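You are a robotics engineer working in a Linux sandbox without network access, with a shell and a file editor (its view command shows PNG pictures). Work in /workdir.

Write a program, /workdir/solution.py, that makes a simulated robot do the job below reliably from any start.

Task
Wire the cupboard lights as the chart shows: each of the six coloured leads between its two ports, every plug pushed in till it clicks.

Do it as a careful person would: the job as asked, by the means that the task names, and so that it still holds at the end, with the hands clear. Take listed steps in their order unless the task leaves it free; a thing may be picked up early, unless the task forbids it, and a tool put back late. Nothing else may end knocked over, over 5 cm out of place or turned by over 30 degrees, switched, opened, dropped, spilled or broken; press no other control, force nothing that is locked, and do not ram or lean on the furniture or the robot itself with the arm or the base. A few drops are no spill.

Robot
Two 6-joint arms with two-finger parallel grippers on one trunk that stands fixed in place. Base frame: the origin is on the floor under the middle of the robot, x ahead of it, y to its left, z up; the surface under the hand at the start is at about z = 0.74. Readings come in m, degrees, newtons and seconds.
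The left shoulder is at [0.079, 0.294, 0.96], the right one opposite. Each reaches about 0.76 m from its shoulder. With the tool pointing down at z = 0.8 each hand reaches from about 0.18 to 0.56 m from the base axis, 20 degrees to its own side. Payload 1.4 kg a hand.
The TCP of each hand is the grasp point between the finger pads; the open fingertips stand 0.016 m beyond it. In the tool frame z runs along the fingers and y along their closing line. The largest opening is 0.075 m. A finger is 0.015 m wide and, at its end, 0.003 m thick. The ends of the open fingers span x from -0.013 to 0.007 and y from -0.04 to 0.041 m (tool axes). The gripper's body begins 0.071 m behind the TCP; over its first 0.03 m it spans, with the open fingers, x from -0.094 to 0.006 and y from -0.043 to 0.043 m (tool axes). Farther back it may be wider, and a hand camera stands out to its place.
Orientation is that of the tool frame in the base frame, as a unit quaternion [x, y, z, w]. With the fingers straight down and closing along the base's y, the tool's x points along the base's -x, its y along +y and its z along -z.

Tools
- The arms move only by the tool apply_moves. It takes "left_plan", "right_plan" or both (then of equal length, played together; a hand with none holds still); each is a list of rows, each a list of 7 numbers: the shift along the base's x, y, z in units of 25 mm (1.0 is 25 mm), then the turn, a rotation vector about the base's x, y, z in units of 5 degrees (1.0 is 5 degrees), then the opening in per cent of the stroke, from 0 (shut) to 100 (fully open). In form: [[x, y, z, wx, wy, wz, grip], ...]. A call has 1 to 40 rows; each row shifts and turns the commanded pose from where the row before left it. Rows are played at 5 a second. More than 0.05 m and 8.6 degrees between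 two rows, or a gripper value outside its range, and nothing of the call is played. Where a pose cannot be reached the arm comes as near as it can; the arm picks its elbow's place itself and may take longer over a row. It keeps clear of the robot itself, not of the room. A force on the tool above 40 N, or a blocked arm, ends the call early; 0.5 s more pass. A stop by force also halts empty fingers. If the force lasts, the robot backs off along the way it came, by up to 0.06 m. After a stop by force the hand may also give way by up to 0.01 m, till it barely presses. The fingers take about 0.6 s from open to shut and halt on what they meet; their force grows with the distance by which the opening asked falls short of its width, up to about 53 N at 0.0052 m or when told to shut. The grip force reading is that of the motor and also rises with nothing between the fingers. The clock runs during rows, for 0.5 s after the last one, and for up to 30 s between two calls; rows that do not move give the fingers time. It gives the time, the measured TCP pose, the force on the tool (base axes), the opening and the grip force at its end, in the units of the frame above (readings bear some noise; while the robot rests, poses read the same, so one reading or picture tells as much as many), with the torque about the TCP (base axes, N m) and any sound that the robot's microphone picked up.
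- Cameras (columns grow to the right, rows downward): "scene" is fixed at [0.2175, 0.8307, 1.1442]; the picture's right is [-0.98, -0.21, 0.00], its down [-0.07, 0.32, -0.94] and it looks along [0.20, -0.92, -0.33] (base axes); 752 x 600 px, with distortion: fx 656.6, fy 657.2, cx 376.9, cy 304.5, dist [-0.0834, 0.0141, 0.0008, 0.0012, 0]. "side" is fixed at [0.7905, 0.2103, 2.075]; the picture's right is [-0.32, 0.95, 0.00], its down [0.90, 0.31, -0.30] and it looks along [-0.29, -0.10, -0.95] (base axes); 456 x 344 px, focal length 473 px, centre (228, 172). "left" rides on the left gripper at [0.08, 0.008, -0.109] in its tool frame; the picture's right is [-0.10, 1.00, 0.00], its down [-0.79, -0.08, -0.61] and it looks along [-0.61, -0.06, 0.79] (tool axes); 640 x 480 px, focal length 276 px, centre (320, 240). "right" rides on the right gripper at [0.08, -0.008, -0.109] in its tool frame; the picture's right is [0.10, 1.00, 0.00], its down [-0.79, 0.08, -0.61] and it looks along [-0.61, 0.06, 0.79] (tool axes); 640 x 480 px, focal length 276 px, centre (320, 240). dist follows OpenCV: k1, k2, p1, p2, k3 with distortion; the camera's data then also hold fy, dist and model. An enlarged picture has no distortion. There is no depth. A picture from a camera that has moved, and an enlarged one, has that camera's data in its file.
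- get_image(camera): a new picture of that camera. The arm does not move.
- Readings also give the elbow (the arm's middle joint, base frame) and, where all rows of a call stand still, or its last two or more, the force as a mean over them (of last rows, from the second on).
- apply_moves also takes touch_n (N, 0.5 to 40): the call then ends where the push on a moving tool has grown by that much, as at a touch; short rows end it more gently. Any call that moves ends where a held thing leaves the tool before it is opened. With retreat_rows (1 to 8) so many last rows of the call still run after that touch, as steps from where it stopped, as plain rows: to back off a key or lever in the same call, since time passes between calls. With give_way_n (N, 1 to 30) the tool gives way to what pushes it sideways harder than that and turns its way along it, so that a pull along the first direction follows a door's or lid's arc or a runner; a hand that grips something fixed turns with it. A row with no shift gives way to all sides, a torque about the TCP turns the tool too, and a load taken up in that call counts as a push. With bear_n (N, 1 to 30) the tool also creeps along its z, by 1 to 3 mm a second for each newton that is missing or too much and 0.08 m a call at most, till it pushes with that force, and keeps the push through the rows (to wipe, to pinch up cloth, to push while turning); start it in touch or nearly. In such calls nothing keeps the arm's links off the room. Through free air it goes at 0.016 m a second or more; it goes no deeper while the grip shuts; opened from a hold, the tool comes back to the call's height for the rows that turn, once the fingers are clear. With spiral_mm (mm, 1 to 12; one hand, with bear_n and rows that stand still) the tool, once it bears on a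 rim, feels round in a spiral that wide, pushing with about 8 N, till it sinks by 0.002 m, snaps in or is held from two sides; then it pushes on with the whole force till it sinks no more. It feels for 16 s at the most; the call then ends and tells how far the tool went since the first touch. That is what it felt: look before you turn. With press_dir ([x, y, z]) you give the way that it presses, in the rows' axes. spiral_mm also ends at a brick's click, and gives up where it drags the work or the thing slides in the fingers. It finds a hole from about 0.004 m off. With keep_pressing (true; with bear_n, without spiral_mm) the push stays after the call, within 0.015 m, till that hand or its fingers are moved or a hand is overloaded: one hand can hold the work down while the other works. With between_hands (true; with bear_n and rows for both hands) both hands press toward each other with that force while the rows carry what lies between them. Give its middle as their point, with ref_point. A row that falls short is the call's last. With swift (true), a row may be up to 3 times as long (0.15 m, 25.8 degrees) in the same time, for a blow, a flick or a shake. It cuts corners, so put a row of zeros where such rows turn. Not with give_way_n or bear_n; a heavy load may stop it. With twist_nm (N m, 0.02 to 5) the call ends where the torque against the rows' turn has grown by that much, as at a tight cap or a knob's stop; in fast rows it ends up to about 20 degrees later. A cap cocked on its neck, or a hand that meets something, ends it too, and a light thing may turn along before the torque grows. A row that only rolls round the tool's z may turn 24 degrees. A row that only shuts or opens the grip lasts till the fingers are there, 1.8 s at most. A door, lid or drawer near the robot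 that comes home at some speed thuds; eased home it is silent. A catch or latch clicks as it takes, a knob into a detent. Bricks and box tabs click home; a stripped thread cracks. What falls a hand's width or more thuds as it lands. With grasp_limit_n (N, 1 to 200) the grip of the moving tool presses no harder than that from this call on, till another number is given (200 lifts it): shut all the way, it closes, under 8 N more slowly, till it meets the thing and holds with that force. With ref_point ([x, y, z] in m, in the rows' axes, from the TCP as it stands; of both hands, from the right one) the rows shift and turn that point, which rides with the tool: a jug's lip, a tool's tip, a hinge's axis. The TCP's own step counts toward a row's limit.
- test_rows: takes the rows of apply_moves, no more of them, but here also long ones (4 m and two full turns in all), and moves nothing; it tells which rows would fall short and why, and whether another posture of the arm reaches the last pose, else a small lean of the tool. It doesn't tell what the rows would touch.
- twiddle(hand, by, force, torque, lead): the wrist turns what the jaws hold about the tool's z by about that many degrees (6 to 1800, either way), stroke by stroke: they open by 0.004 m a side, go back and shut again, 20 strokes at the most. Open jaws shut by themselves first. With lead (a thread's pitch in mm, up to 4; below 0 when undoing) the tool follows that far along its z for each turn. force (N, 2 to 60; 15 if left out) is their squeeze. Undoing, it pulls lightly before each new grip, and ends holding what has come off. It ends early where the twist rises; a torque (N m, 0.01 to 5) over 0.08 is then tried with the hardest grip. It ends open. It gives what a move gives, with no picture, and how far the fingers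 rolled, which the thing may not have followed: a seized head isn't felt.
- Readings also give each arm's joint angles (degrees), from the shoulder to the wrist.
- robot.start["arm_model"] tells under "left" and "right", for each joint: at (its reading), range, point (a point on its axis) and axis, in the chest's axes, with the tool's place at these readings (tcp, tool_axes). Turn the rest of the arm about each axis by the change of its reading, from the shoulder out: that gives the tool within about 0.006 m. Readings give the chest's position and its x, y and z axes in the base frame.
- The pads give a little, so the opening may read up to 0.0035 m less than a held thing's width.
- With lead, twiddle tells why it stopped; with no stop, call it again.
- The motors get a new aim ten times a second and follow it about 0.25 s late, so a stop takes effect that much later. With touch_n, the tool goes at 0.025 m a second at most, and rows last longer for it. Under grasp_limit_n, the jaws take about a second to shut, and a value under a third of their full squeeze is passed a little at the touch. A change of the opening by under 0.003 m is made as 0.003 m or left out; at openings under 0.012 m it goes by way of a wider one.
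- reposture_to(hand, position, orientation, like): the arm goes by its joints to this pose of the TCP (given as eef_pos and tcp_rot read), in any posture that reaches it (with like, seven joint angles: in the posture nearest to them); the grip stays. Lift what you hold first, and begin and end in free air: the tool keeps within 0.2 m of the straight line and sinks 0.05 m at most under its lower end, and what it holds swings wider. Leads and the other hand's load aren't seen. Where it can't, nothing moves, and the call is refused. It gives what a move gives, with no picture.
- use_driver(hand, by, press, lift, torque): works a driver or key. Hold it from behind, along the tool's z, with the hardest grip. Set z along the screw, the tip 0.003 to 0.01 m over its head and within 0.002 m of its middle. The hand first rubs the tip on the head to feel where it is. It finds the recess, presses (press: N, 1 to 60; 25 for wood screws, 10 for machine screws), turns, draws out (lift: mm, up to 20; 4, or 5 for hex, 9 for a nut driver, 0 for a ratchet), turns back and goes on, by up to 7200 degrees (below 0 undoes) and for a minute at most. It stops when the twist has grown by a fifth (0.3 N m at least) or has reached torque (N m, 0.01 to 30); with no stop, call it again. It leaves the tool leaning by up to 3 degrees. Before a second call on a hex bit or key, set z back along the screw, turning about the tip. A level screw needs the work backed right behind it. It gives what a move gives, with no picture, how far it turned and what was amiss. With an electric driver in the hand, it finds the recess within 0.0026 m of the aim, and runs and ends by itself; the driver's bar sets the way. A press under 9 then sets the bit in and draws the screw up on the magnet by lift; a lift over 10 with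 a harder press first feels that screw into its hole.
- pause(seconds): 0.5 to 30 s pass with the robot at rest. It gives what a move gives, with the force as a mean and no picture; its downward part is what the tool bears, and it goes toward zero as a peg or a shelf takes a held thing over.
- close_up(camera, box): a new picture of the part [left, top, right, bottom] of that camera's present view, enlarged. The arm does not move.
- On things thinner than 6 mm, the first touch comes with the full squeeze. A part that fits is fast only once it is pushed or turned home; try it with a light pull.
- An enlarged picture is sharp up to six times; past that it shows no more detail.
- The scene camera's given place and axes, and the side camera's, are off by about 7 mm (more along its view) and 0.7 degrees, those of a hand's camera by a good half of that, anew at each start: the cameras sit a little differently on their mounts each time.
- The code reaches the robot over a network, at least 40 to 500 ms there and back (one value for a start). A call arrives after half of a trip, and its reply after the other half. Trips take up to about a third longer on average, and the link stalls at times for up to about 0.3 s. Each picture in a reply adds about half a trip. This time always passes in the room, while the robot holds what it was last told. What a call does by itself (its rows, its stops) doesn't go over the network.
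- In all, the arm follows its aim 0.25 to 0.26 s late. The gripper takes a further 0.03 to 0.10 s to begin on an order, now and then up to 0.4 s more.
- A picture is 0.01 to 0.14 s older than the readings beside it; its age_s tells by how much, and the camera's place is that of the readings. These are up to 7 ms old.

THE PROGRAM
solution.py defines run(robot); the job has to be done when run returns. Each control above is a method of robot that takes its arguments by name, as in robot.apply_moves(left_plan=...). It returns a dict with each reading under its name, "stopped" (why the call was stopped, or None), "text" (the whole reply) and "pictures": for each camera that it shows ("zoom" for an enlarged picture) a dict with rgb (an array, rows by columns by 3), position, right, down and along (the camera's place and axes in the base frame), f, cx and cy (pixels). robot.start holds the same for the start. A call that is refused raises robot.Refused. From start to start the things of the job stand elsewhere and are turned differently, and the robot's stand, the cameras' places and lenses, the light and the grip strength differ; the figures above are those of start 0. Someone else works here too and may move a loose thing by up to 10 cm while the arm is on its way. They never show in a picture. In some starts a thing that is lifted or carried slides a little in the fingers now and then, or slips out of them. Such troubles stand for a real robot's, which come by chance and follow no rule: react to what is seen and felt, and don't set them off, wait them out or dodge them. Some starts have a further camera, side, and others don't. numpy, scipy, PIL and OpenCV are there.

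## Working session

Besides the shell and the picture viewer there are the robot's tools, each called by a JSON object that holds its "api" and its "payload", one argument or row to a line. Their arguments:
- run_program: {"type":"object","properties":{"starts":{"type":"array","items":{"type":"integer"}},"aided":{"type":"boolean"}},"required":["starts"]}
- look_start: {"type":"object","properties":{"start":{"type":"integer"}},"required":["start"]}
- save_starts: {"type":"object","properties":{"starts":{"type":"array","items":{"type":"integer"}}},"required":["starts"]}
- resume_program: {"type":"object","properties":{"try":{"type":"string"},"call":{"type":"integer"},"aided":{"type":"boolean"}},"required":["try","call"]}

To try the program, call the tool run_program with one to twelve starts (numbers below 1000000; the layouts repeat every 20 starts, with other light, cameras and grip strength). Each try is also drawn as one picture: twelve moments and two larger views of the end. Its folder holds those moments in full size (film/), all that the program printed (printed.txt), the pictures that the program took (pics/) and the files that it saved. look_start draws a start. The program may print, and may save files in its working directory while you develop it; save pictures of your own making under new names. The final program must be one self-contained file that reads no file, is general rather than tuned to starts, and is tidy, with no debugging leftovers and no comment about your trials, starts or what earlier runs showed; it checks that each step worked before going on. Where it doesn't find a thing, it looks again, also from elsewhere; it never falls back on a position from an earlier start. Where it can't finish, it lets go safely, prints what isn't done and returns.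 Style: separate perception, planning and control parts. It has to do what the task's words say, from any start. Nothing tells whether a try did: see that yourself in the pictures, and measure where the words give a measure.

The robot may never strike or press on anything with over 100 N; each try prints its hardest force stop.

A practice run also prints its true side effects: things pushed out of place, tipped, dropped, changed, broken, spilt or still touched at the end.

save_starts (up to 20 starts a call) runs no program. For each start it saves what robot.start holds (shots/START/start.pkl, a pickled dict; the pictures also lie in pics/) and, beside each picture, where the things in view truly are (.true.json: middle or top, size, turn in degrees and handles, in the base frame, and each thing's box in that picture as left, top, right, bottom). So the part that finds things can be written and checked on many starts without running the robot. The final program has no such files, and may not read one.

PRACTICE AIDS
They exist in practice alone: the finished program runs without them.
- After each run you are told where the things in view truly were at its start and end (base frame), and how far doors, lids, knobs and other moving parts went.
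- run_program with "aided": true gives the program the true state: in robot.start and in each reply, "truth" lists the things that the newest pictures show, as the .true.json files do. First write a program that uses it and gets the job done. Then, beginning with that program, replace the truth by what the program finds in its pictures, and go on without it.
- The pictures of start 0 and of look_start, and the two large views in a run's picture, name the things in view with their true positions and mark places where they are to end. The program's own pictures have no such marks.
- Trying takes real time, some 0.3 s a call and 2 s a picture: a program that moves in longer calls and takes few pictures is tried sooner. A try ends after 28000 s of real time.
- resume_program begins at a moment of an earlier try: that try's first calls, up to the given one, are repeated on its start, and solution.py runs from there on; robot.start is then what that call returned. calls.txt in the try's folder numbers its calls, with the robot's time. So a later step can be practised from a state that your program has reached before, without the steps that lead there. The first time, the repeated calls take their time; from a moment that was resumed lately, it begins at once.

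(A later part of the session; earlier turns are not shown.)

```bash
cd /workdir && cat src/00_head.py src/10_geometry.py src/20_ports.py
```

```text
"""Wire the cupboard lights: plug each of six leads into the two ports that the chart gives.

All work is done in the *board frame*: origin on the table under the first port, x into
the devices, y to the left along their fronts, z up. Each arm is calibrated against the
row of ports, so that its hand camera and fingertips are known in that frame.

Parts: the kit and the hand, geometry, perception, calibration, planning, control, the job.
"""
import functools
import itertools
import re
from dataclasses import dataclass

import cv2
import numpy as np
from scipy import ndimage
from scipy.spatial import ConvexHull
from scipy.spatial.transform import Rotation

# --------------------------------------------------------------------------------------
# The kit and the hand (metres, degrees)
# --------------------------------------------------------------------------------------
PORT_NAMES = ("SENSOR OUT", "DRIVER OUT", "DIMMER SENSOR", "DIMMER IN", "DIMMER OUT",
              "SPLITTER IN", "SPLITTER A", "SPLITTER B", "SPLITTER C",
              "SPOT A", "SPOT B", "SPOT C")
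PORT_HEIGHT = 0.0355
PORTS = np.array([[0.0, -0.001 * s, PORT_HEIGHT]
                  for s in (0, 80, 160, 200, 240, 305, 349, 385, 421, 493, 561, 629)])
CHART = {"black": (0, 2), "red": (1, 3), "blue": (4, 5),
         "green": (6, 9), "yellow": (7, 10), "purple": (8, 11)}
LEAD_OF_PORT = {port: colour for colour, ports in CHART.items() for port in ports}
HOLE_RADIUS = [0.002 if LEAD_OF_PORT[port] == "black" else 0.003 for port in range(len(PORTS))]
COLLAR_RADIUS = 0.0052
BASE_PLATE_X, BASE_PLATE_HEIGHT, DEVICE_HEIGHT, CHART_X = -0.013, 0.013, 0.065, 0.06
TABLE_Z, STAND_X, STAND_Z = 0.74, 0.15, 0.89      # base frame; the robot's own stand ends at this x and z
BOARD_GUESS = (0.52, 0.29, TABLE_Z)     # a board before the robot, in the base frame; where the search begins

STROKE = 0.075
FINGER_APEX = np.array([0.0045, 0.0017, 0.016])   # tool frame; y counts outward from the pad
FINGER_HULL = np.array([[0.005, 0.0, 0.016], [0.005, 0.003, 0.016], [0.0, 0.0, 0.016], [0.0, 0.003, 0.016],
                        [0.006, 0.0, -0.065], [0.006, 0.026, -0.06], [-0.06, 0.0, -0.065], [-0.06, 0.02, -0.065]])
HAND_BODY_HULL = np.array(list(itertools.product((0.006, -0.094), (-0.075, 0.075), (-0.065, -0.1))))
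CAMERA_HULL = np.array([[x, y, z] for x, z in ((0.097, -0.096), (0.111, -0.114), (0.063, -0.122), (0.077, -0.14))
                        for y in (-0.032, 0.032)])

BODY_LENGTH, BODY_WIDTH, BODY_ROUNDING = 0.028, 0.0127, 0.0023
SLEEVE_LENGTH, SLEEVE_RADII = 0.010, (0.0043, 0.0028)
CORD_LENGTH, CORD_RADIUS = 0.36, 0.0018
PIN_LENGTH = {colour: 0.014 if colour == "black" else 0.010 for colour in CHART}
PIN_RADIUS = {colour: 0.00175 if colour == "black" else 0.00275 for colour in CHART}
# log(red / green) and log(blue / green) of each lead, less those of the table top
CHROMA = {"red": (0.96, 0.19), "blue": (-0.6, 0.87), "green": (-0.8, -0.26),
          "purple": (0.36, 1.0), "yellow": (0.05, -0.93), "black": (-0.14, 0.3)}
# the least rating for a match to count as a plug, from afar and in a close look
FAR_RATING, CLOSE_RATING = {colour: 0.33 if colour == "black" else 0.46 for colour in CHART}, 0.47


# --------------------------------------------------------------------------------------
# Geometry
# --------------------------------------------------------------------------------------
def unit(v):
    return v / np.linalg.norm(v, axis=-1, keepdims=True)


def skew(v):
    """Cross-product matrices of one or more vectors."""
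    return np.cross(np.eye(3), np.asarray(v)[..., None, :])


def turn(rotvec):
    return cv2.Rodrigues(np.asarray(rotvec, float))[0]


def rotvec_of(matrix):
    return Rotation.from_matrix(matrix).as_rotvec()


def heading(yaw, dip=0.0):
    """Axes whose x points along this yaw, and below the level by this dip."""
    return turn([0, 0, np.radians(yaw)]) @ turn([0, np.radians(dip), 0])


def tool_axes(yaw, pitch):
    """Tool axes with the fingers pitched forward from straight down, toward this yaw."""
    return heading(yaw, -pitch) @ np.diag([-1.0, 1.0, -1.0])


def steps_for(twist, step):
    """Into how many rows a motion must be cut."""
    return int(max(np.linalg.norm(twist[:3]) / step, np.linalg.norm(twist[3:]) / np.radians(7))) + 1


@dataclass
class Pose:
    R: np.ndarray
    p: np.ndarray

    def __matmul__(self, other):
        return Pose(self.R @ other.R, self.R @ other.p + self.p)

    def __call__(self, points):
        return np.asarray(points) @ self.R.T + self.p

    def inverse(self):
        return Pose(self.R.T, -self.R.T @ self.p)

    def shifted(self, shift):
        return Pose(self.R, self.p + shift)

    def nudged(self, twist):
        """Shifted by twist[:3] and turned about its own origin by twist[3:]."""
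        return Pose(turn(twist[3:]) @ self.R, self.p + twist[:3])

    def twist_to(self, other):
        return np.r_[other.p - self.p, rotvec_of(other.R @ self.R.T)]

    @property
    def yaw(self):
        return float(np.degrees(np.arctan2(self.R[1, 0], self.R[0, 0])))


class Chain:
    """Kinematics of one arm, in the base frame."""
    JOINTS = [0, 1, 3, 4, 5, 6]

    def __init__(self, start, side):
        model, chest = start["arm_model"][side], np.array(start["chest position"])
        self.home = np.radians(model["at"])[self.JOINTS]
        self.limits = np.radians(model["range"])[self.JOINTS]
        self.points = np.array(model["point"])[self.JOINTS] + chest
        self.axes = unit(np.array(model["axis"])[self.JOINTS])
        self.tool = Pose(turn(rotvec_of(np.array(model["tool_axes"]).T)), model["tcp"] + chest)

    def forward(self, q):
        """The tool's pose and its Jacobian (shift over turn)."""
        link, axes, points = Pose(np.eye(3), np.zeros(3)), [], []
        for axis, point, angle in zip(self.axes, self.points, q - self.home):
            axes.append(link.R @ axis)
            points.append(link(point))
            rotation = turn(axis * angle)
            link = link @ Pose(rotation, point - rotation @ point)
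        tool = link @ self.tool
        return tool, np.vstack([np.cross(axes, tool.p - np.array(points)).T, np.transpose(axes)])

    def inverse(self, pose, q):
        """The joint angles near q that come closest to a pose."""
        for _ in range(40):
            tool, jacobian = self.forward(q)
            step = np.linalg.solve(jacobian.T @ jacobian + 1e-6 * np.eye(6),
                                   jacobian.T @ tool.twist_to(pose))
            size = np.abs(step).max()
            q = q + step * min(1.0, 0.3 / max(size, 1e-9))
            if size < 1e-6:
                break
        return q

    def reaches(self, pose, q, margin=np.radians(3)):
        inside = np.all((q > self.limits[:, 0] + margin) & (q < self.limits[:, 1] - margin))
        return bool(inside and np.abs(self.forward(q)[0].twist_to(pose)).max() < 1e-3)


@dataclass
class View:
    """A hand camera's picture, the joint readings beside it, and the camera's pose."""
    rgb: np.ndarray
    f: float
    centre: np.ndarray
    q: np.ndarray
    pose: Pose

    def project(self, points):
        local = (points - self.pose.p) @ self.pose.R
        return local[..., :2] / np.maximum(local[..., 2:], 1e-3) * self.f + self.centre

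    def rays(self, pixels):
        flat = (pixels - self.centre) / self.f
        return np.concatenate([flat, np.ones_like(flat[..., :1])], -1) @ self.pose.R.T

    def on_plane(self, pixels, axis, level):
        """Where the pixels' rays meet the plane on which this coordinate has this level."""
        rays = self.rays(pixels)
        return self.pose.p + rays * ((level - self.pose.p[axis]) / rays[..., axis])[..., None]

    def covers(self, pixels, margin=0):
        size = np.array(self.rgb.shape[1::-1])
        return np.all((pixels > margin) & (pixels < size - margin), axis=-1)

    def pixel_jacobian(self, points):
        """How the points' pixels change with a nudge of the camera's pose."""
        offset = points - self.pose.p
        local = offset @ self.pose.R
        lens = np.zeros((len(points), 2, 3))
        lens[:, 0, 0] = lens[:, 1, 1] = self.f / local[:, 2]
        lens[:, :, 2] = -self.f * local[:, :2] / local[:, 2:] ** 2
        lens = lens @ self.pose.R.T
        return np.concatenate([-lens, lens @ skew(offset)], axis=2).reshape(-1, 6)


def sample(image, pixels, outside=None):
    """An image's values at a 2-D array of pixel positions."""
    at = (pixels - 0.5).astype(np.float32)
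    if outside is None:
        return cv2.remap(image, at, None, cv2.INTER_LINEAR, borderMode=cv2.BORDER_REPLICATE)
    return cv2.remap(image, at, None, cv2.INTER_LINEAR, borderValue=(outside,) * 4)


# --------------------------------------------------------------------------------------
# Perception: ports
# --------------------------------------------------------------------------------------
FACE_STEP = 0.0004      # size of a pixel in pictures rectified onto the devices' fronts
PORT_PATCH = 17         # half width of a port's patch, in such pixels
PATCH_RADII = FACE_STEP * np.hypot(*np.mgrid[-PORT_PATCH:PORT_PATCH + 1, -PORT_PATCH:PORT_PATCH + 1])


def log_grey(rgb):
    return np.log(cv2.cvtColor(rgb, cv2.COLOR_RGB2GRAY).astype(np.float32) + 8)


def face_points(centre, half_y, half_z):
    """A grid on the devices' front plane, as the robot faces it."""
    rows, columns = np.mgrid[-half_z:half_z + 1, -half_y:half_y + 1]
    return centre - FACE_STEP * np.stack([0 * rows, columns, rows], -1)


def port_response(face, hole_radius):
    """By how much a collar is brighter than the hole in it, at each pixel."""
    weight = np.clip((COLLAR_RADIUS - PATCH_RADII) / 0.0008 + 0.5, 0, 1)
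    kernel = np.clip((PATCH_RADII - hole_radius) / 0.0008 + 0.5, 0, 1)
    kernel = (kernel - np.average(kernel, weights=weight)) * weight
    return cv2.filter2D(face, -1, (2 * kernel / np.abs(kernel).sum()).astype(np.float32))


def roundness(face, row, column, radius):
    """The share of a patch's contrast that is the same in all directions."""
    patch = cv2.getRectSubPix(face, PATCH_RADII.shape, (float(column), float(row)))
    inside = PATCH_RADII < radius
    values, ring = patch[inside], np.round(PATCH_RADII[inside] / FACE_STEP).astype(int)
    profile = np.bincount(ring, values) / np.bincount(ring)
    return 1 - np.var(values - profile[ring]) / (np.var(values) + 1e-6)


def peak_near(response, row, column, reach):
    """The sub-pixel place and height of the highest peak within reach, if there is one."""
    window = response[row - reach:row + reach + 1, column - reach:column + reach + 1]
    r, c = np.unravel_index(window.argmax(), window.shape)
    if min(r, c) == 0 or max(r, c) == 2 * reach:
        return None
    shift = [0.5 * (a - b) / min(a - 2 * window[r, c] + b, -1e-9)
             for a, b in ((window[r - 1, c], window[r + 1, c]), (window[r, c - 1], window[r, c + 1]))]
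    return row - reach + r + shift[0], column - reach + c + shift[1], window[r, c]


def track_ports(view, ports, doubt):
    """The pixels of those of these empty ports that show within `doubt` of where expected."""
    grey = log_grey(view.rgb)
    reach = int(doubt / FACE_STEP)
    half = reach + PORT_PATCH + 1
    found = {}
    for port in ports:
        sight = PORTS[port] - view.pose.p
        scale = view.f * unit(sight)[0] / np.linalg.norm(sight)
        if scale < 420 or not view.covers(view.project(PORTS[port]), 0.007 * scale):
            continue
        face = sample(grey, view.project(face_points(PORTS[port], half, half)))
        peak = peak_near(port_response(face, HOLE_RADIUS[port]), half, half, reach)
        if peak and peak[2] > 0.2 and roundness(face, peak[0], peak[1], 0.0048) > 0.72:
            found[port] = view.project(PORTS[port] - FACE_STEP * np.array([0, peak[1] - half, peak[0] - half]))
    return found


def port_candidates(view, depth):
    """Pixels of everything that looks like a port, if the board's front is at about this x."""
    pixels = view.project(face_points(np.array([depth, view.pose.p[1], PORT_HEIGHT]), 900, 170))
    face = sample(log_grey(view.rgb), pixels)
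    response = np.maximum(port_response(face, 0.002), port_response(face, 0.003))
    peaks = (response == ndimage.maximum_filter(response, 15)) & (response > 0.2) & view.covers(pixels, 6)
    rated = [(roundness(face, r, c, 0.0062), r, c) for r, c in zip(*np.nonzero(peaks))]
    return np.array([pixels[r, c] for rating, r, c in sorted(rated, reverse=True)[:30] if rating > 0.55])


def match_row(view, depth):
    """The candidates that best fit the spacing of the row of ports: a score and {port: pixel}."""
    pixels = port_candidates(view, depth)
    best_score, best = 0.0, {}
    if len(pixels) < 5:
        return best_score, best
    rays, along = unit(view.rays(pixels)), -PORTS[:, 1]
    rows = set()
    for a, b in itertools.combinations(rays, 2):
        row = np.abs(rays @ unit(np.cross(a, b))) < 2.0 / view.f
        if row.sum() >= 5:
            rows.add(tuple(np.flatnonzero(row)))
    for row, yaw in itertools.product(map(np.array, rows), np.arange(-30, 30.1, 1.0)):
        local = rays[row] @ heading(yaw)
        spread = -local[:, 1] / local[:, 0]
        i, j = np.nonzero(spread[None] > spread[:, None] + 0.25)
        k, m = np.triu_indices(len(along), 2)
        distance = (along[m] - along[k])[None] / (spread[j] - spread[i])[:, None]
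        offset = along[k][None] - distance * spread[i][:, None]
        sensible = np.abs(distance + view.pose.p[0] - depth) < 0.07
        if not sensible.any():
            continue
        placed = distance[sensible][:, None] * spread + offset[sensible][:, None]
        misses = np.abs(placed[:, :, None] - along)
        scores = np.exp(-(misses.min(1) / 0.002) ** 2).sum(1)
        if scores.max() > best_score:
            best_score, miss = scores.max(), misses[scores.argmax()]
            best = {port: pixels[row[miss[:, port].argmin()]]
                    for port in range(len(along)) if miss[:, port].min() < 0.003}
    return best_score, best


def identify_ports(view):
    """Pick the row of ports out of a picture, knowing its place only roughly."""
    score, ports = max((match_row(view, depth) for depth in (-0.05, 0.0, 0.05)), key=lambda match: match[0])
    return ports if score > 6.2 else {}
```

```bash
cd /workdir && cat src/30_plugs.py src/35_fingers.py src/40_calib.py
```

```text
# --------------------------------------------------------------------------------------
# Perception: leads and plugs
# A plug's frame has its origin in the middle of the body and its x along the pin.
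# --------------------------------------------------------------------------------------
def circle(x, radius, count=16):
    angles = np.arange(count) * 2 * np.pi / count
    return np.c_[np.full(count, x), radius * np.cos(angles), radius * np.sin(angles)]


def rounded_box(size, radius):
    directions = unit(np.array([d for d in itertools.product((0, 1), repeat=3) if any(d)], float))
    corner = np.array(size) / 2 - radius + radius * directions
    return np.vstack([corner * signs for signs in itertools.product((-1, 1), repeat=3)])


BODY_POINTS = rounded_box((BODY_LENGTH, BODY_WIDTH, BODY_WIDTH), BODY_ROUNDING)
SLEEVE_END = -BODY_LENGTH / 2 - SLEEVE_LENGTH
SLEEVE_POINTS = np.vstack([circle(-BODY_LENGTH / 2, SLEEVE_RADII[0]), circle(SLEEVE_END, SLEEVE_RADII[1])])
TAIL_POINTS = np.vstack([circle(SLEEVE_END, CORD_RADIUS), circle(SLEEVE_END - 0.012, CORD_RADIUS)])


def pin_tip(colour):
    return np.array([BODY_LENGTH / 2 + PIN_LENGTH[colour], 0.0, 0.0])


def lying_plug(x, y, yaw):
    return Pose(heading(yaw), np.array([x, y, BODY_WIDTH / 2]))


def plug_at(port, colour, tip_offset, lean=np.zeros(3)):
    """A plug that points into a port, its pin's tip this far from the port's mouth."""
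    return Pose(turn(lean), PORTS[port] + tip_offset - turn(lean) @ pin_tip(colour))


def seated_plug(port):
    return Pose(np.eye(3), PORTS[port] - [BODY_LENGTH / 2, 0, 0])


def fill_hull(image, pixels, value=1):
    hull = cv2.convexHull(np.round(np.clip(pixels - 0.5, -5e4, 5e4) * 16).astype(np.int32))
    cv2.fillConvexPoly(image, hull, value, shift=4)


def hand_mask(view, tool, gap, margin):
    """The pixels that the hand itself takes up, widened by a margin in metres."""
    mask = np.zeros(view.rgb.shape[:2], np.uint8)
    for side in (-1, 1):
        fill_hull(mask, view.project(tool((FINGER_HULL + [0, gap / 2, 0]) * [1, side, 1])))
    fill_hull(mask, view.project(tool(HAND_BODY_HULL)))
    return cv2.distanceTransform(1 - mask, cv2.DIST_L2, 3) <= margin * view.f / 0.14


def plug_mask(view, plugs, margin):
    """The pixels that these plugs take up, widened by a margin in pixels."""
    mask = np.zeros(view.rgb.shape[:2], np.uint8)
    for plug, part in itertools.product(plugs, (BODY_POINTS, SLEEVE_POINTS)):
        fill_hull(mask, view.project(plug(part)))
    return cv2.distanceTransform(1 - mask, cv2.DIST_L2, 3) <= margin


def ramp(values, zero, one):
    return np.clip((values - zero) / (one - zero), 0, 1)


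def shade_and_chroma(rgb):
    logs = np.log(rgb.astype(np.float32) + 4)
    return np.stack([logs.mean(-1), logs[..., 0] - logs[..., 1], logs[..., 2] - logs[..., 1]], -1)


def table_colour(view, hidden):
    """Shade and chroma of the lit table top in front of the board, or None if it is hidden."""
    x, y = np.meshgrid(np.arange(-0.25, -0.01, 0.002), np.arange(-0.65, 0.02, 0.002))
    pixels = view.project(np.stack([x, y, 0 * x], -1))
    seen = view.covers(pixels) & (sample(hidden.astype(np.uint8), pixels) == 0)
    colours = shade_and_chroma(sample(view.rgb, pixels))[seen]
    wooden = colours[(np.abs(colours[:, 1] - 0.2) < 0.22) & (np.abs(colours[:, 2] + 0.38) < 0.28)]
    if len(wooden) < 40:
        return None
    return np.r_[np.percentile(wooden[:, 0], 70), np.median(wooden[:, 1:], axis=0)]


def greyness(rgb, table):
    """How much greyer than the wood each pixel is: a shadow is dark too, but keeps the wood's hue."""
    chroma = shade_and_chroma(rgb)[..., 1:] - table[1:].astype(np.float32)
    return cv2.GaussianBlur(chroma @ np.float32(unit(np.array(CHROMA["black"]))), (0, 0), 0.8)


def colour_shares(rgb, table):
    """For each lead, how much of its colour each pixel has, from 0 to 1."""
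    relative = shade_and_chroma(rgb) - table.astype(np.float32)
    shade, chroma = relative[..., 0], relative[..., 1:]
    strength = np.linalg.norm(chroma, axis=-1)
    shares = {}
    for colour in CHART.keys() - {"black"}:
        size = float(np.hypot(*CHROMA[colour]))
        along = chroma @ (np.float32(CHROMA[colour]) / size)
        shares[colour] = (ramp(along / (strength + 1e-6), 0.87, 0.93) * ramp(along / size, 0.2, 0.65)
                          * ramp(shade, -2.2, -1.8))
    coloured = ndimage.maximum_filter(cv2.GaussianBlur(np.max(list(shares.values()), axis=0), (0, 0), 0.7), 3)
    dark = ramp(strength, 0.62, 0.47) * ramp(shade, -0.4, -0.75) * ramp(coloured, 0.7, 0.25)
    shares["black"] = dark * np.maximum(ramp(greyness(rgb, table), 0.05, 0.19), 0.25 * ramp(shade, -1.1, -1.6))
    return shares


class TableMap:
    """What one picture shows of the leads, as seen from above."""
    STEP = 0.001
    ORIGIN = np.array([-0.46, -0.88])
    SHAPE = (470, 1130)
    LEVEL = 0.005
    CORD_STEP = 0.005

    def __init__(self, view, hidden, table):
        self.view = view
        pixels = view.project(self.point(*np.indices(self.SHAPE)))
        self.seen = view.covers(pixels, 2) & (sample(hidden.astype(np.uint8), pixels) == 0)
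        self.seen &= view.on_plane(pixels, 2, BASE_PLATE_HEIGHT)[..., 0] < BASE_PLATE_X + 0.005
        self.picture_shares = colour_shares(view.rgb, table)
        self.shares = {colour: sample(share, pixels) * self.seen for colour, share in self.picture_shares.items()}
        self.grey = sample(ramp(greyness(view.rgb, table), 0.1, 0.2), pixels) * self.seen

    @classmethod
    def point(cls, row, column):
        return np.stack([cls.ORIGIN[0] + cls.STEP * row, cls.ORIGIN[1] + cls.STEP * column,
                         cls.LEVEL + 0.0 * row], -1)

    @classmethod
    def cell(cls, points):
        return (points[..., :2] - cls.ORIGIN) / cls.STEP

    @classmethod
    def at(cls, image, points):
        """A map's values at these points."""
        return sample(image, cls.cell(points)[None, :, ::-1] + 0.5)[0]

    def flat(self, points):
        """Where points above the table show in the map."""
        return self.view.on_plane(self.view.project(points), 2, self.LEVEL)

    def near(self, plug, cord):
        """The cells that a plug and this stretch of its cord take up, with a margin."""
        mask = np.zeros(self.SHAPE, np.uint8)
        for part in (BODY_POINTS, SLEEVE_POINTS):
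            fill_hull(mask, self.cell(self.flat(plug(part)))[:, ::-1] + 0.5)
        cv2.polylines(mask, [np.int32(np.round(self.cell(cord)[:, ::-1]))], False, 1, 4)
        return cv2.distanceTransform(1 - mask, cv2.DIST_L2, 3) <= 3

    def clutter(self, colour, exempt=True):
        """How much of any lead shows in each cell, leaving out this colour in the exempt cells."""
        shares = [np.where(exempt, 0, share) if other == colour else share for other, share in self.shares.items()]
        return cv2.GaussianBlur(np.max(shares, axis=0), (0, 0), 1.5)

    def cord(self, colour, plug, length):
        """Follow the cord from a plug's sleeve, also beneath others, for this length at most."""
        own = cv2.GaussianBlur(self.shares[colour], (0, 0), 1.2)
        gain = np.maximum(own - 0.4, 0.35 * np.maximum(ramp(self.clutter(colour), 0.0, 0.3), ~self.seen) - 0.4)
        gain = gain.astype(np.float32)
        start, ahead = self.flat(plug([[SLEEVE_END, 0, 0], [SLEEVE_END - 0.01, 0, 0]]))[:, :2]
        bends = np.radians(np.arange(-24, 25, 6))
        paths, bearings, scores = start[None, None], np.array([np.arctan2(*(ahead - start)[::-1])]), np.zeros(1)
        best_score, best = 0.0, paths[0]
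        for _ in range(int(length / self.CORD_STEP)):
            parent = np.repeat(np.arange(len(paths)), len(bends))
            bend = np.tile(bends, len(paths))
            bearings = bearings[parent] + bend
            ends = paths[parent, -1] + self.CORD_STEP * np.c_[np.cos(bearings), np.sin(bearings)]
            scores = scores[parent] + self.at(gain, ends) - 1.5 * bend ** 2
            order = np.argsort(-scores)
            states = np.round(np.c_[ends / 0.002, bearings / 0.2])[order]
            kept = order[np.sort(np.unique(states, axis=0, return_index=True)[1])[:300]]
            paths = np.concatenate([paths[parent[kept]], ends[kept, None]], axis=1)
            bearings, scores = bearings[kept], scores[kept]
            if scores[0] > best_score:
                best_score, best = scores[0], paths[0]
        return best

    def plugs(self, colour):
        """Plugs of this colour that lie on the table, as (rating, pose), the best first."""
        share = self.shares[colour]
        disc = cv2.getStructuringElement(cv2.MORPH_ELLIPSE, (13, 13)).astype(np.float32)
        solid = cv2.GaussianBlur(cv2.filter2D(share, -1, disc / disc.sum()), (0, 0), 3)
        wide = cv2.blur(np.maximum(share, self.grey), (41, 41)) / (cv2.blur(np.float32(self.seen), (41, 41)) + 0.01)
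        peaks = (solid == ndimage.maximum_filter(solid, 13)) & (solid > 0.4) & (wide < 0.6)
        cells = sorted(zip(*np.nonzero(peaks)), key=lambda cell: wide[cell] - solid[cell])[:14]
        matches = [self._match(colour, *cell) for cell in cells]
        # Two plugs side by side make but one peak.
        beside = [self.flat(pose([[0, side * BODY_WIDTH, 0]])) for rating, pose in matches for side in (-1, 1) if rating > 0.45]
        matches += [self._match(colour, *np.round(self.cell(point[0]))) for point in beside if self.at(solid, point)[0] > 0.4]
        found = []
        for rating, pose in sorted(matches, key=lambda match: -match[0]):
            if all(np.linalg.norm(pose.p - other.p) > BODY_WIDTH - 0.002 for _, other in found):
                found.append((rating, pose))
        return found

    def _match(self, colour, row, column, half=44, reach=8):
        """The lying plug near a cell whose outline best fits the colour there. The sides of a
        black plug mirror the wood, so only its top counts."""
        shown = BODY_POINTS[BODY_POINTS[:, 2] > 0] if colour == "black" else BODY_POINTS
        patch = cv2.getRectSubPix(np.where(self.seen, self.shares[colour], np.float32(0.4)),
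                                  (2 * (half + reach) + 1,) * 2, (float(column), float(row)))
        centre = self.point(row, column)
        best = (-1.0, None)
        for yaw in range(-180, 180, 10):
            pose = lying_plug(centre[0], centre[1], yaw)
            body, top, sleeve, tail = masks = np.zeros((4, 2 * half + 1, 2 * half + 1), np.uint8)
            for mask, part in zip(masks, (BODY_POINTS, shown, SLEEVE_POINTS, TAIL_POINTS)):
                fill_hull(mask, (self.cell(self.flat(pose(part))) - [row, column] + half + 0.5)[:, ::-1])
            around = (cv2.distanceTransform(1 - (body | sleeve), cv2.DIST_L2, 3) < 5) & ~masks.any(0)
            inside = top | sleeve | tail
            rating = cv2.matchTemplate(patch, np.float32(inside / inside.sum() - around / around.sum()), cv2.TM_CCORR)
            r, c = np.unravel_index(rating.argmax(), rating.shape)
            if rating[r, c] > best[0]:
                best = (float(rating[r, c]), pose.shifted(self.STEP * np.array([r - reach, c - reach, 0])))
        return best


def outline(view, pose, spacing):
    """Points on a plug's visible outline: their places in the plug, pixels and outward normals."""
    parts = [(points, view.project(pose(points))) for points in (BODY_POINTS, SLEEVE_POINTS, TAIL_POINTS)]
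    orders = [cv2.convexHull(pixels.astype(np.float32), returnPoints=False).ravel() for _, pixels in parts]
    places, normals = [], []
    for index, (points, pixels) in enumerate(parts[:2]):
        order = orders[index]
        others = [parts[i][1][orders[i]].astype(np.float32) for i in range(3) if i != index]
        for a, b in zip(order, np.roll(order, -1)):
            edge = pixels[b] - pixels[a]
            count = int(round(np.linalg.norm(edge) / spacing))
            for share in (np.arange(count) + 0.5) / max(count, 1):
                normal = unit(np.array([edge[1], -edge[0]]))
                normal *= np.sign(normal @ (pixels[a] - pixels.mean(0)))
                probe = pixels[a] + share * edge + spacing * normal
                if all(cv2.pointPolygonTest(other, tuple(map(float, probe)), True) < -spacing for other in others):
                    places.append(points[a] + share * (points[b] - points[a]))
                    normals.append(normal)
    places = np.array(places)
    return places, view.project(pose(places)), np.array(normals)


def edge_offsets(logs, share, pixels, normals, reach, width, faith):
    """How far out along each normal the lead's colour ends, and how clear that edge is.
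    Gloss can hide the colour, so any other edge counts too, with the weight `faith`."""
    step = max(0.5, width / 4)
    span, count = int(round(width / step)), int(np.ceil(reach / step))
    offsets = np.arange(-count - span, count + span + 1) * step
    lines = pixels[:, None] + offsets[None, :, None] * normals[:, None]
    colours, own = sample(logs, lines), sample(share, lines, outside=np.nan)
    slope = np.r_[np.linspace(0.3, 1, span), 0, -np.linspace(1, 0.3, span)]
    contrast = np.linalg.norm(ndimage.correlate1d(colours, slope / np.abs(slope).sum() * 2, axis=1), axis=-1)
    flank = np.r_[np.ones(span), 0, -np.ones(span)] / span
    ending = np.nan_to_num(ndimage.correlate1d(own, flank, axis=1))
    clarity = (np.clip(ending, faith, 1) * np.sqrt(contrast))[:, span:-span]
    best = clarity.argmax(1)
    rows = np.arange(len(pixels))
    a, b, c = (clarity[rows, np.clip(best + k, 0, 2 * count)] for k in (-1, 0, 1))
    fraction = 0.5 * (a - c) / np.minimum(a - 2 * b + c, -1e-6)
    clear = np.where((best > 0) & (best < 2 * count), np.clip((b - 0.12) / 0.25, 0, 1), 0)
    return (best - count + fraction) * step, clear


def fit_plug(view, share, prior, doubt, faith=0.0):
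    """Fit a plug's outline to a picture.

    `doubt` holds the prior's uncertainty along and about the plug's own axes. Returns the
    pose, and how much of the outline lies on an edge at the picture's upper and lower end.
    """
    logs = np.log(view.rgb.astype(np.float32) + 8)
    scale = view.f / np.linalg.norm(prior.p - view.pose.p)
    pose, state = prior, np.zeros(6)
    for reach in (0.004, 0.0025, 0.0015, 0.001, 0.001):
        places, pixels, normals = outline(view, pose, 0.001 * scale)
        offsets, clear = edge_offsets(logs, share, pixels, normals, reach * scale, max(1.5, 0.0007 * scale), faith)
        by_point = -np.einsum("nk,nkj->nj", normals, view.pixel_jacobian(pose(places)).reshape(-1, 2, 6)[..., :3])
        by_point = by_point @ prior.R / scale
        jacobian = np.c_[by_point, np.cross(places @ (prior.R.T @ pose.R).T, by_point)]
        step, tolerance = np.zeros(6), max(reach / 3, 0.5 / scale)
        for _ in range(4):
            miss = offsets / scale - jacobian @ step
            weight = clear / (1 + (miss / tolerance) ** 2) ** 2 / 0.0004 ** 2
            step = np.linalg.solve((jacobian.T * weight) @ jacobian + np.diag(doubt ** -2.0),
                                   jacobian.T @ (weight * offsets / scale) - state / doubt ** 2)
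        state = state + step
        pose = prior @ Pose(turn(state[3:]), state[:3])
    on_edge = (clear > 0.3) & (np.abs(miss) < max(0.0006, 0.8 / scale))
    return pose, [on_edge[end].sum() / max(end.sum(), 1) for end in (normals[:, 1] < -0.7, normals[:, 1] > 0.7)]


def plug_in_hand(view, share, tool, gap, held):
    """How a plug sits in the fingers, which fix its sides, or None if it isn't made out."""
    share = share * ~(hand_mask(view, tool, gap, 0.0) & ~plug_mask(view, [tool @ held], 0))
    doubt = np.array([0.002, 0.0007, 0.002, 0.01, 0.1, 0.01])
    plug, support = fit_plug(view, share, tool @ held, doubt, 0.4)
    if min(support) < 0.5 or abs(held.twist_to(tool.inverse() @ plug)[4]) < np.radians(2.5):
        doubt[4] = 0.005        # nothing shows that it has turned
        plug, support = fit_plug(view, share, tool @ held, doubt, 0.4)
    return tool.inverse() @ plug if max(support) > 0.5 else None


def stands_out(view, share, port):
    """Whether the plug in this port shows to be short of home."""
    doubt = np.array([0.003, 0.0015, 1e-4, 0.01, 0.02, 0.02])
    plug, support = fit_plug(view, share, seated_plug(port).shifted([-0.002, 0, 0]), doubt)
    return max(support) > 0.5 and plug.p[0] < seated_plug(port).p[0] - 0.0025


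# --------------------------------------------------------------------------------------
# Perception: the fingertips
# --------------------------------------------------------------------------------------
def finger_apexes(view, tool, gap, backgrounds):
    """The pixels of both fingertips, or None. The brightest of several pictures leaves only
    the fingers dark."""
    brightest = np.max([cv2.GaussianBlur(log_grey(rgb), (0, 0), 0.5) for rgb in backgrounds], axis=0)
    step, apexes = 0.0002, []
    rows, columns = np.mgrid[-80:141, -90:91] * step
    for side in (-1, 1):
        apex = tool((FINGER_APEX + [0, gap / 2, 0]) * [1, side, 1])
        across = tool.R[:, 1]
        down = unit(np.cross(apex - view.pose.p, across))
        down *= np.sign(down @ view.pose.R[:, 1])
        pixels = view.project(apex + columns[..., None] * across + rows[..., None] * down)
        patch = np.exp(sample(brightest, pixels))
        dark, light = np.percentile(patch[-60:], 10), np.median(patch[:50])
        if light < 1.8 * dark:
            return None
        labels, _ = ndimage.label(ndimage.binary_opening(patch < 0.55 * dark + 0.45 * light, np.ones((5, 5))))
        touching = labels[-1][labels[-1] > 0]
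        if not len(touching):
            return None
        finger = labels == np.bincount(touching).argmax()
        top = finger.any(1).argmax()
        if top == 0 or top > 160 or not 0.003 < step * finger[top + 20].sum() < 0.009:
            return None
        column = np.nonzero(finger[top + 3:top + 10])[1].mean()
        apexes.append(view.project(apex + (column - 90) * step * across + (top - 80.5) * step * down))
    return np.array(apexes)


def seat_shift(view, tool, gap, apexes):
    """The shift of the camera, in the tool's axes, that puts the fingertips at these pixels."""
    points = tool((FINGER_APEX + [0, gap / 2, 0]) * [[1, -1, 1], [1, 1, 1]])
    across = [np.eye(3) - np.outer(ray, ray) for ray in unit(view.rays(apexes))]
    camera = np.linalg.solve(sum(across), sum(a @ point for a, point in zip(across, points)))
    return tool.R.T @ (camera - view.pose.p)


# --------------------------------------------------------------------------------------
# Calibration
# --------------------------------------------------------------------------------------
class Calibration:
    """Where one hand and its camera truly are in the board frame, given the joint readings.

    The unknowns are an offset for each joint, the hand's shift at the end of the arm, the
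    camera's turn on the hand and the board's place. They are fitted to all sightings of
    ports; what is left over at the latest sighting is put down to the joints' play.
    """
    OFFSETS, HAND, CAMERA, BOARD = slice(0, 6), slice(6, 9), slice(9, 12), slice(12, 16)
    DOUBT = np.r_[np.radians([1.0, 1.5, 1.5, 2.5, 2.5, 2.5]), [0.006] * 3, np.radians([0.4] * 3),
                  0.1, 0.2, 0.0015, 0.3]
    PLAY = np.radians([0.15, 0.08, 0.08, 0.12, 0.15, 0.15])
    PIXEL_DOUBT = 0.001     # radians
    PIVOT = FINGER_APEX * [1, 0, 1]

    def __init__(self, chain, given_seat):
        self.chain, self.given_seat = chain, given_seat
        self.prior = np.r_[np.zeros(12), BOARD_GUESS, 0.0]
        self.state = self.prior.copy()
        self.sightings = []
        self.seat_shift = np.zeros(3)
        self.play = np.zeros(6)

    @property
    def board(self):
        """The board frame in the base frame."""
        x, y, z, yaw = self.state[self.BOARD]
        return Pose(turn([0, 0, yaw]), np.array([x, y, z]))

    @property
    def hand(self):
        return Pose(np.eye(3), self.state[self.HAND])

    @property
    def seat(self):
        """The camera in the tool frame; its errors turn it about the fingertips."""
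        rotation = turn(self.state[self.CAMERA])
        return Pose(rotation, self.PIVOT + self.seat_shift - rotation @ self.PIVOT) @ self.given_seat

    def tool(self, q):
        return self.board.inverse() @ self.chain.forward(q + self.state[self.OFFSETS] + self.play)[0] @ self.hand

    def camera(self, q):
        return self.tool(q) @ self.seat

    def jacobian(self, q):
        """The tool's Jacobian in the board's axes."""
        return np.kron(np.eye(2), self.board.R.T) @ self.chain.forward(q + self.state[self.OFFSETS])[1]

    def target(self, tool):
        """The pose in the base frame at which the arm's end puts the tool there."""
        return self.board @ tool @ self.hand.inverse()

    def joints(self, tool, near):
        """The joint readings at which the tool has this pose."""
        offsets = self.state[self.OFFSETS] + self.play
        return self.chain.inverse(self.target(tool), near + offsets) - offsets

    def expect_board(self, other):
        """Begin from where the other arm has found the board."""
        self.prior[self.BOARD] = self.state[self.BOARD] = other.state[self.BOARD]

    def shift_seat(self, shift):
        """The camera is found to sit this much farther on the hand; its own place stays."""
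        self.seat_shift += shift
        self.state[self.HAND] -= shift

    def add(self, view, pixels):
        """Take in a sighting of ports, {port: pixel}, and put the view at its fitted pose."""
        flat = (np.array(list(pixels.values())) - view.centre) / view.f
        self.sightings.append((view.q, PORTS[list(pixels)], flat))
        self.play = np.zeros(6)
        for _ in range(8):
            normal = np.diag(self.DOUBT ** -2.0)
            gradient = normal @ (self.prior - self.state)
            for sighting in self.sightings:
                miss, by_state, covariance = self._linearise(*sighting)
                weighed = np.linalg.solve(covariance, np.c_[by_state, miss])
                excess = max(0.0, miss @ weighed[:, -1] / len(miss) - 3) if len(self.sightings) > 4 else 0.0
                normal += by_state.T @ weighed[:, :-1] / (1 + excess / 10)
                gradient += by_state.T @ weighed[:, -1] / (1 + excess / 10)
            step = np.linalg.solve(normal, gradient)
            self.state += step
            if np.abs(step).max() < 1e-3:
                break
        miss, by_state, covariance = self._linearise(*self.sightings[-1])
        self.play = self.PLAY ** 2 * (by_state[:, self.OFFSETS].T @ np.linalg.solve(covariance, miss))
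        view.pose = self.camera(view.q)

    def _linearise(self, q, points, flat):
        """A sighting's miss, how it changes with the unknowns, and its covariance."""
        tool = self.tool(q)
        view = View(None, 1.0, np.zeros(2), q, tool @ self.seat)
        camera, none, up = view.pose.p, np.zeros((3, 3)), np.array([0.0, 0.0, 1.0])
        by_joints = self.jacobian(q)
        by_joints[:3] -= skew(camera - tool(-self.hand.p)) @ by_joints[3:]
        by_hand = np.block([[tool.R, -skew(camera - tool(self.PIVOT)) @ tool.R], [none, tool.R]])
        by_board = np.c_[np.r_[-self.board.R.T, none], np.r_[-np.cross(up, camera), -up]]
        by_state = view.pixel_jacobian(points) @ np.hstack([by_joints, by_hand, by_board])
        by_play = by_state[:, self.OFFSETS] * self.PLAY
        miss = (flat - view.project(points)).ravel()
        return miss, by_state, by_play @ by_play.T + self.PIXEL_DOUBT ** 2 * np.eye(len(miss))
```

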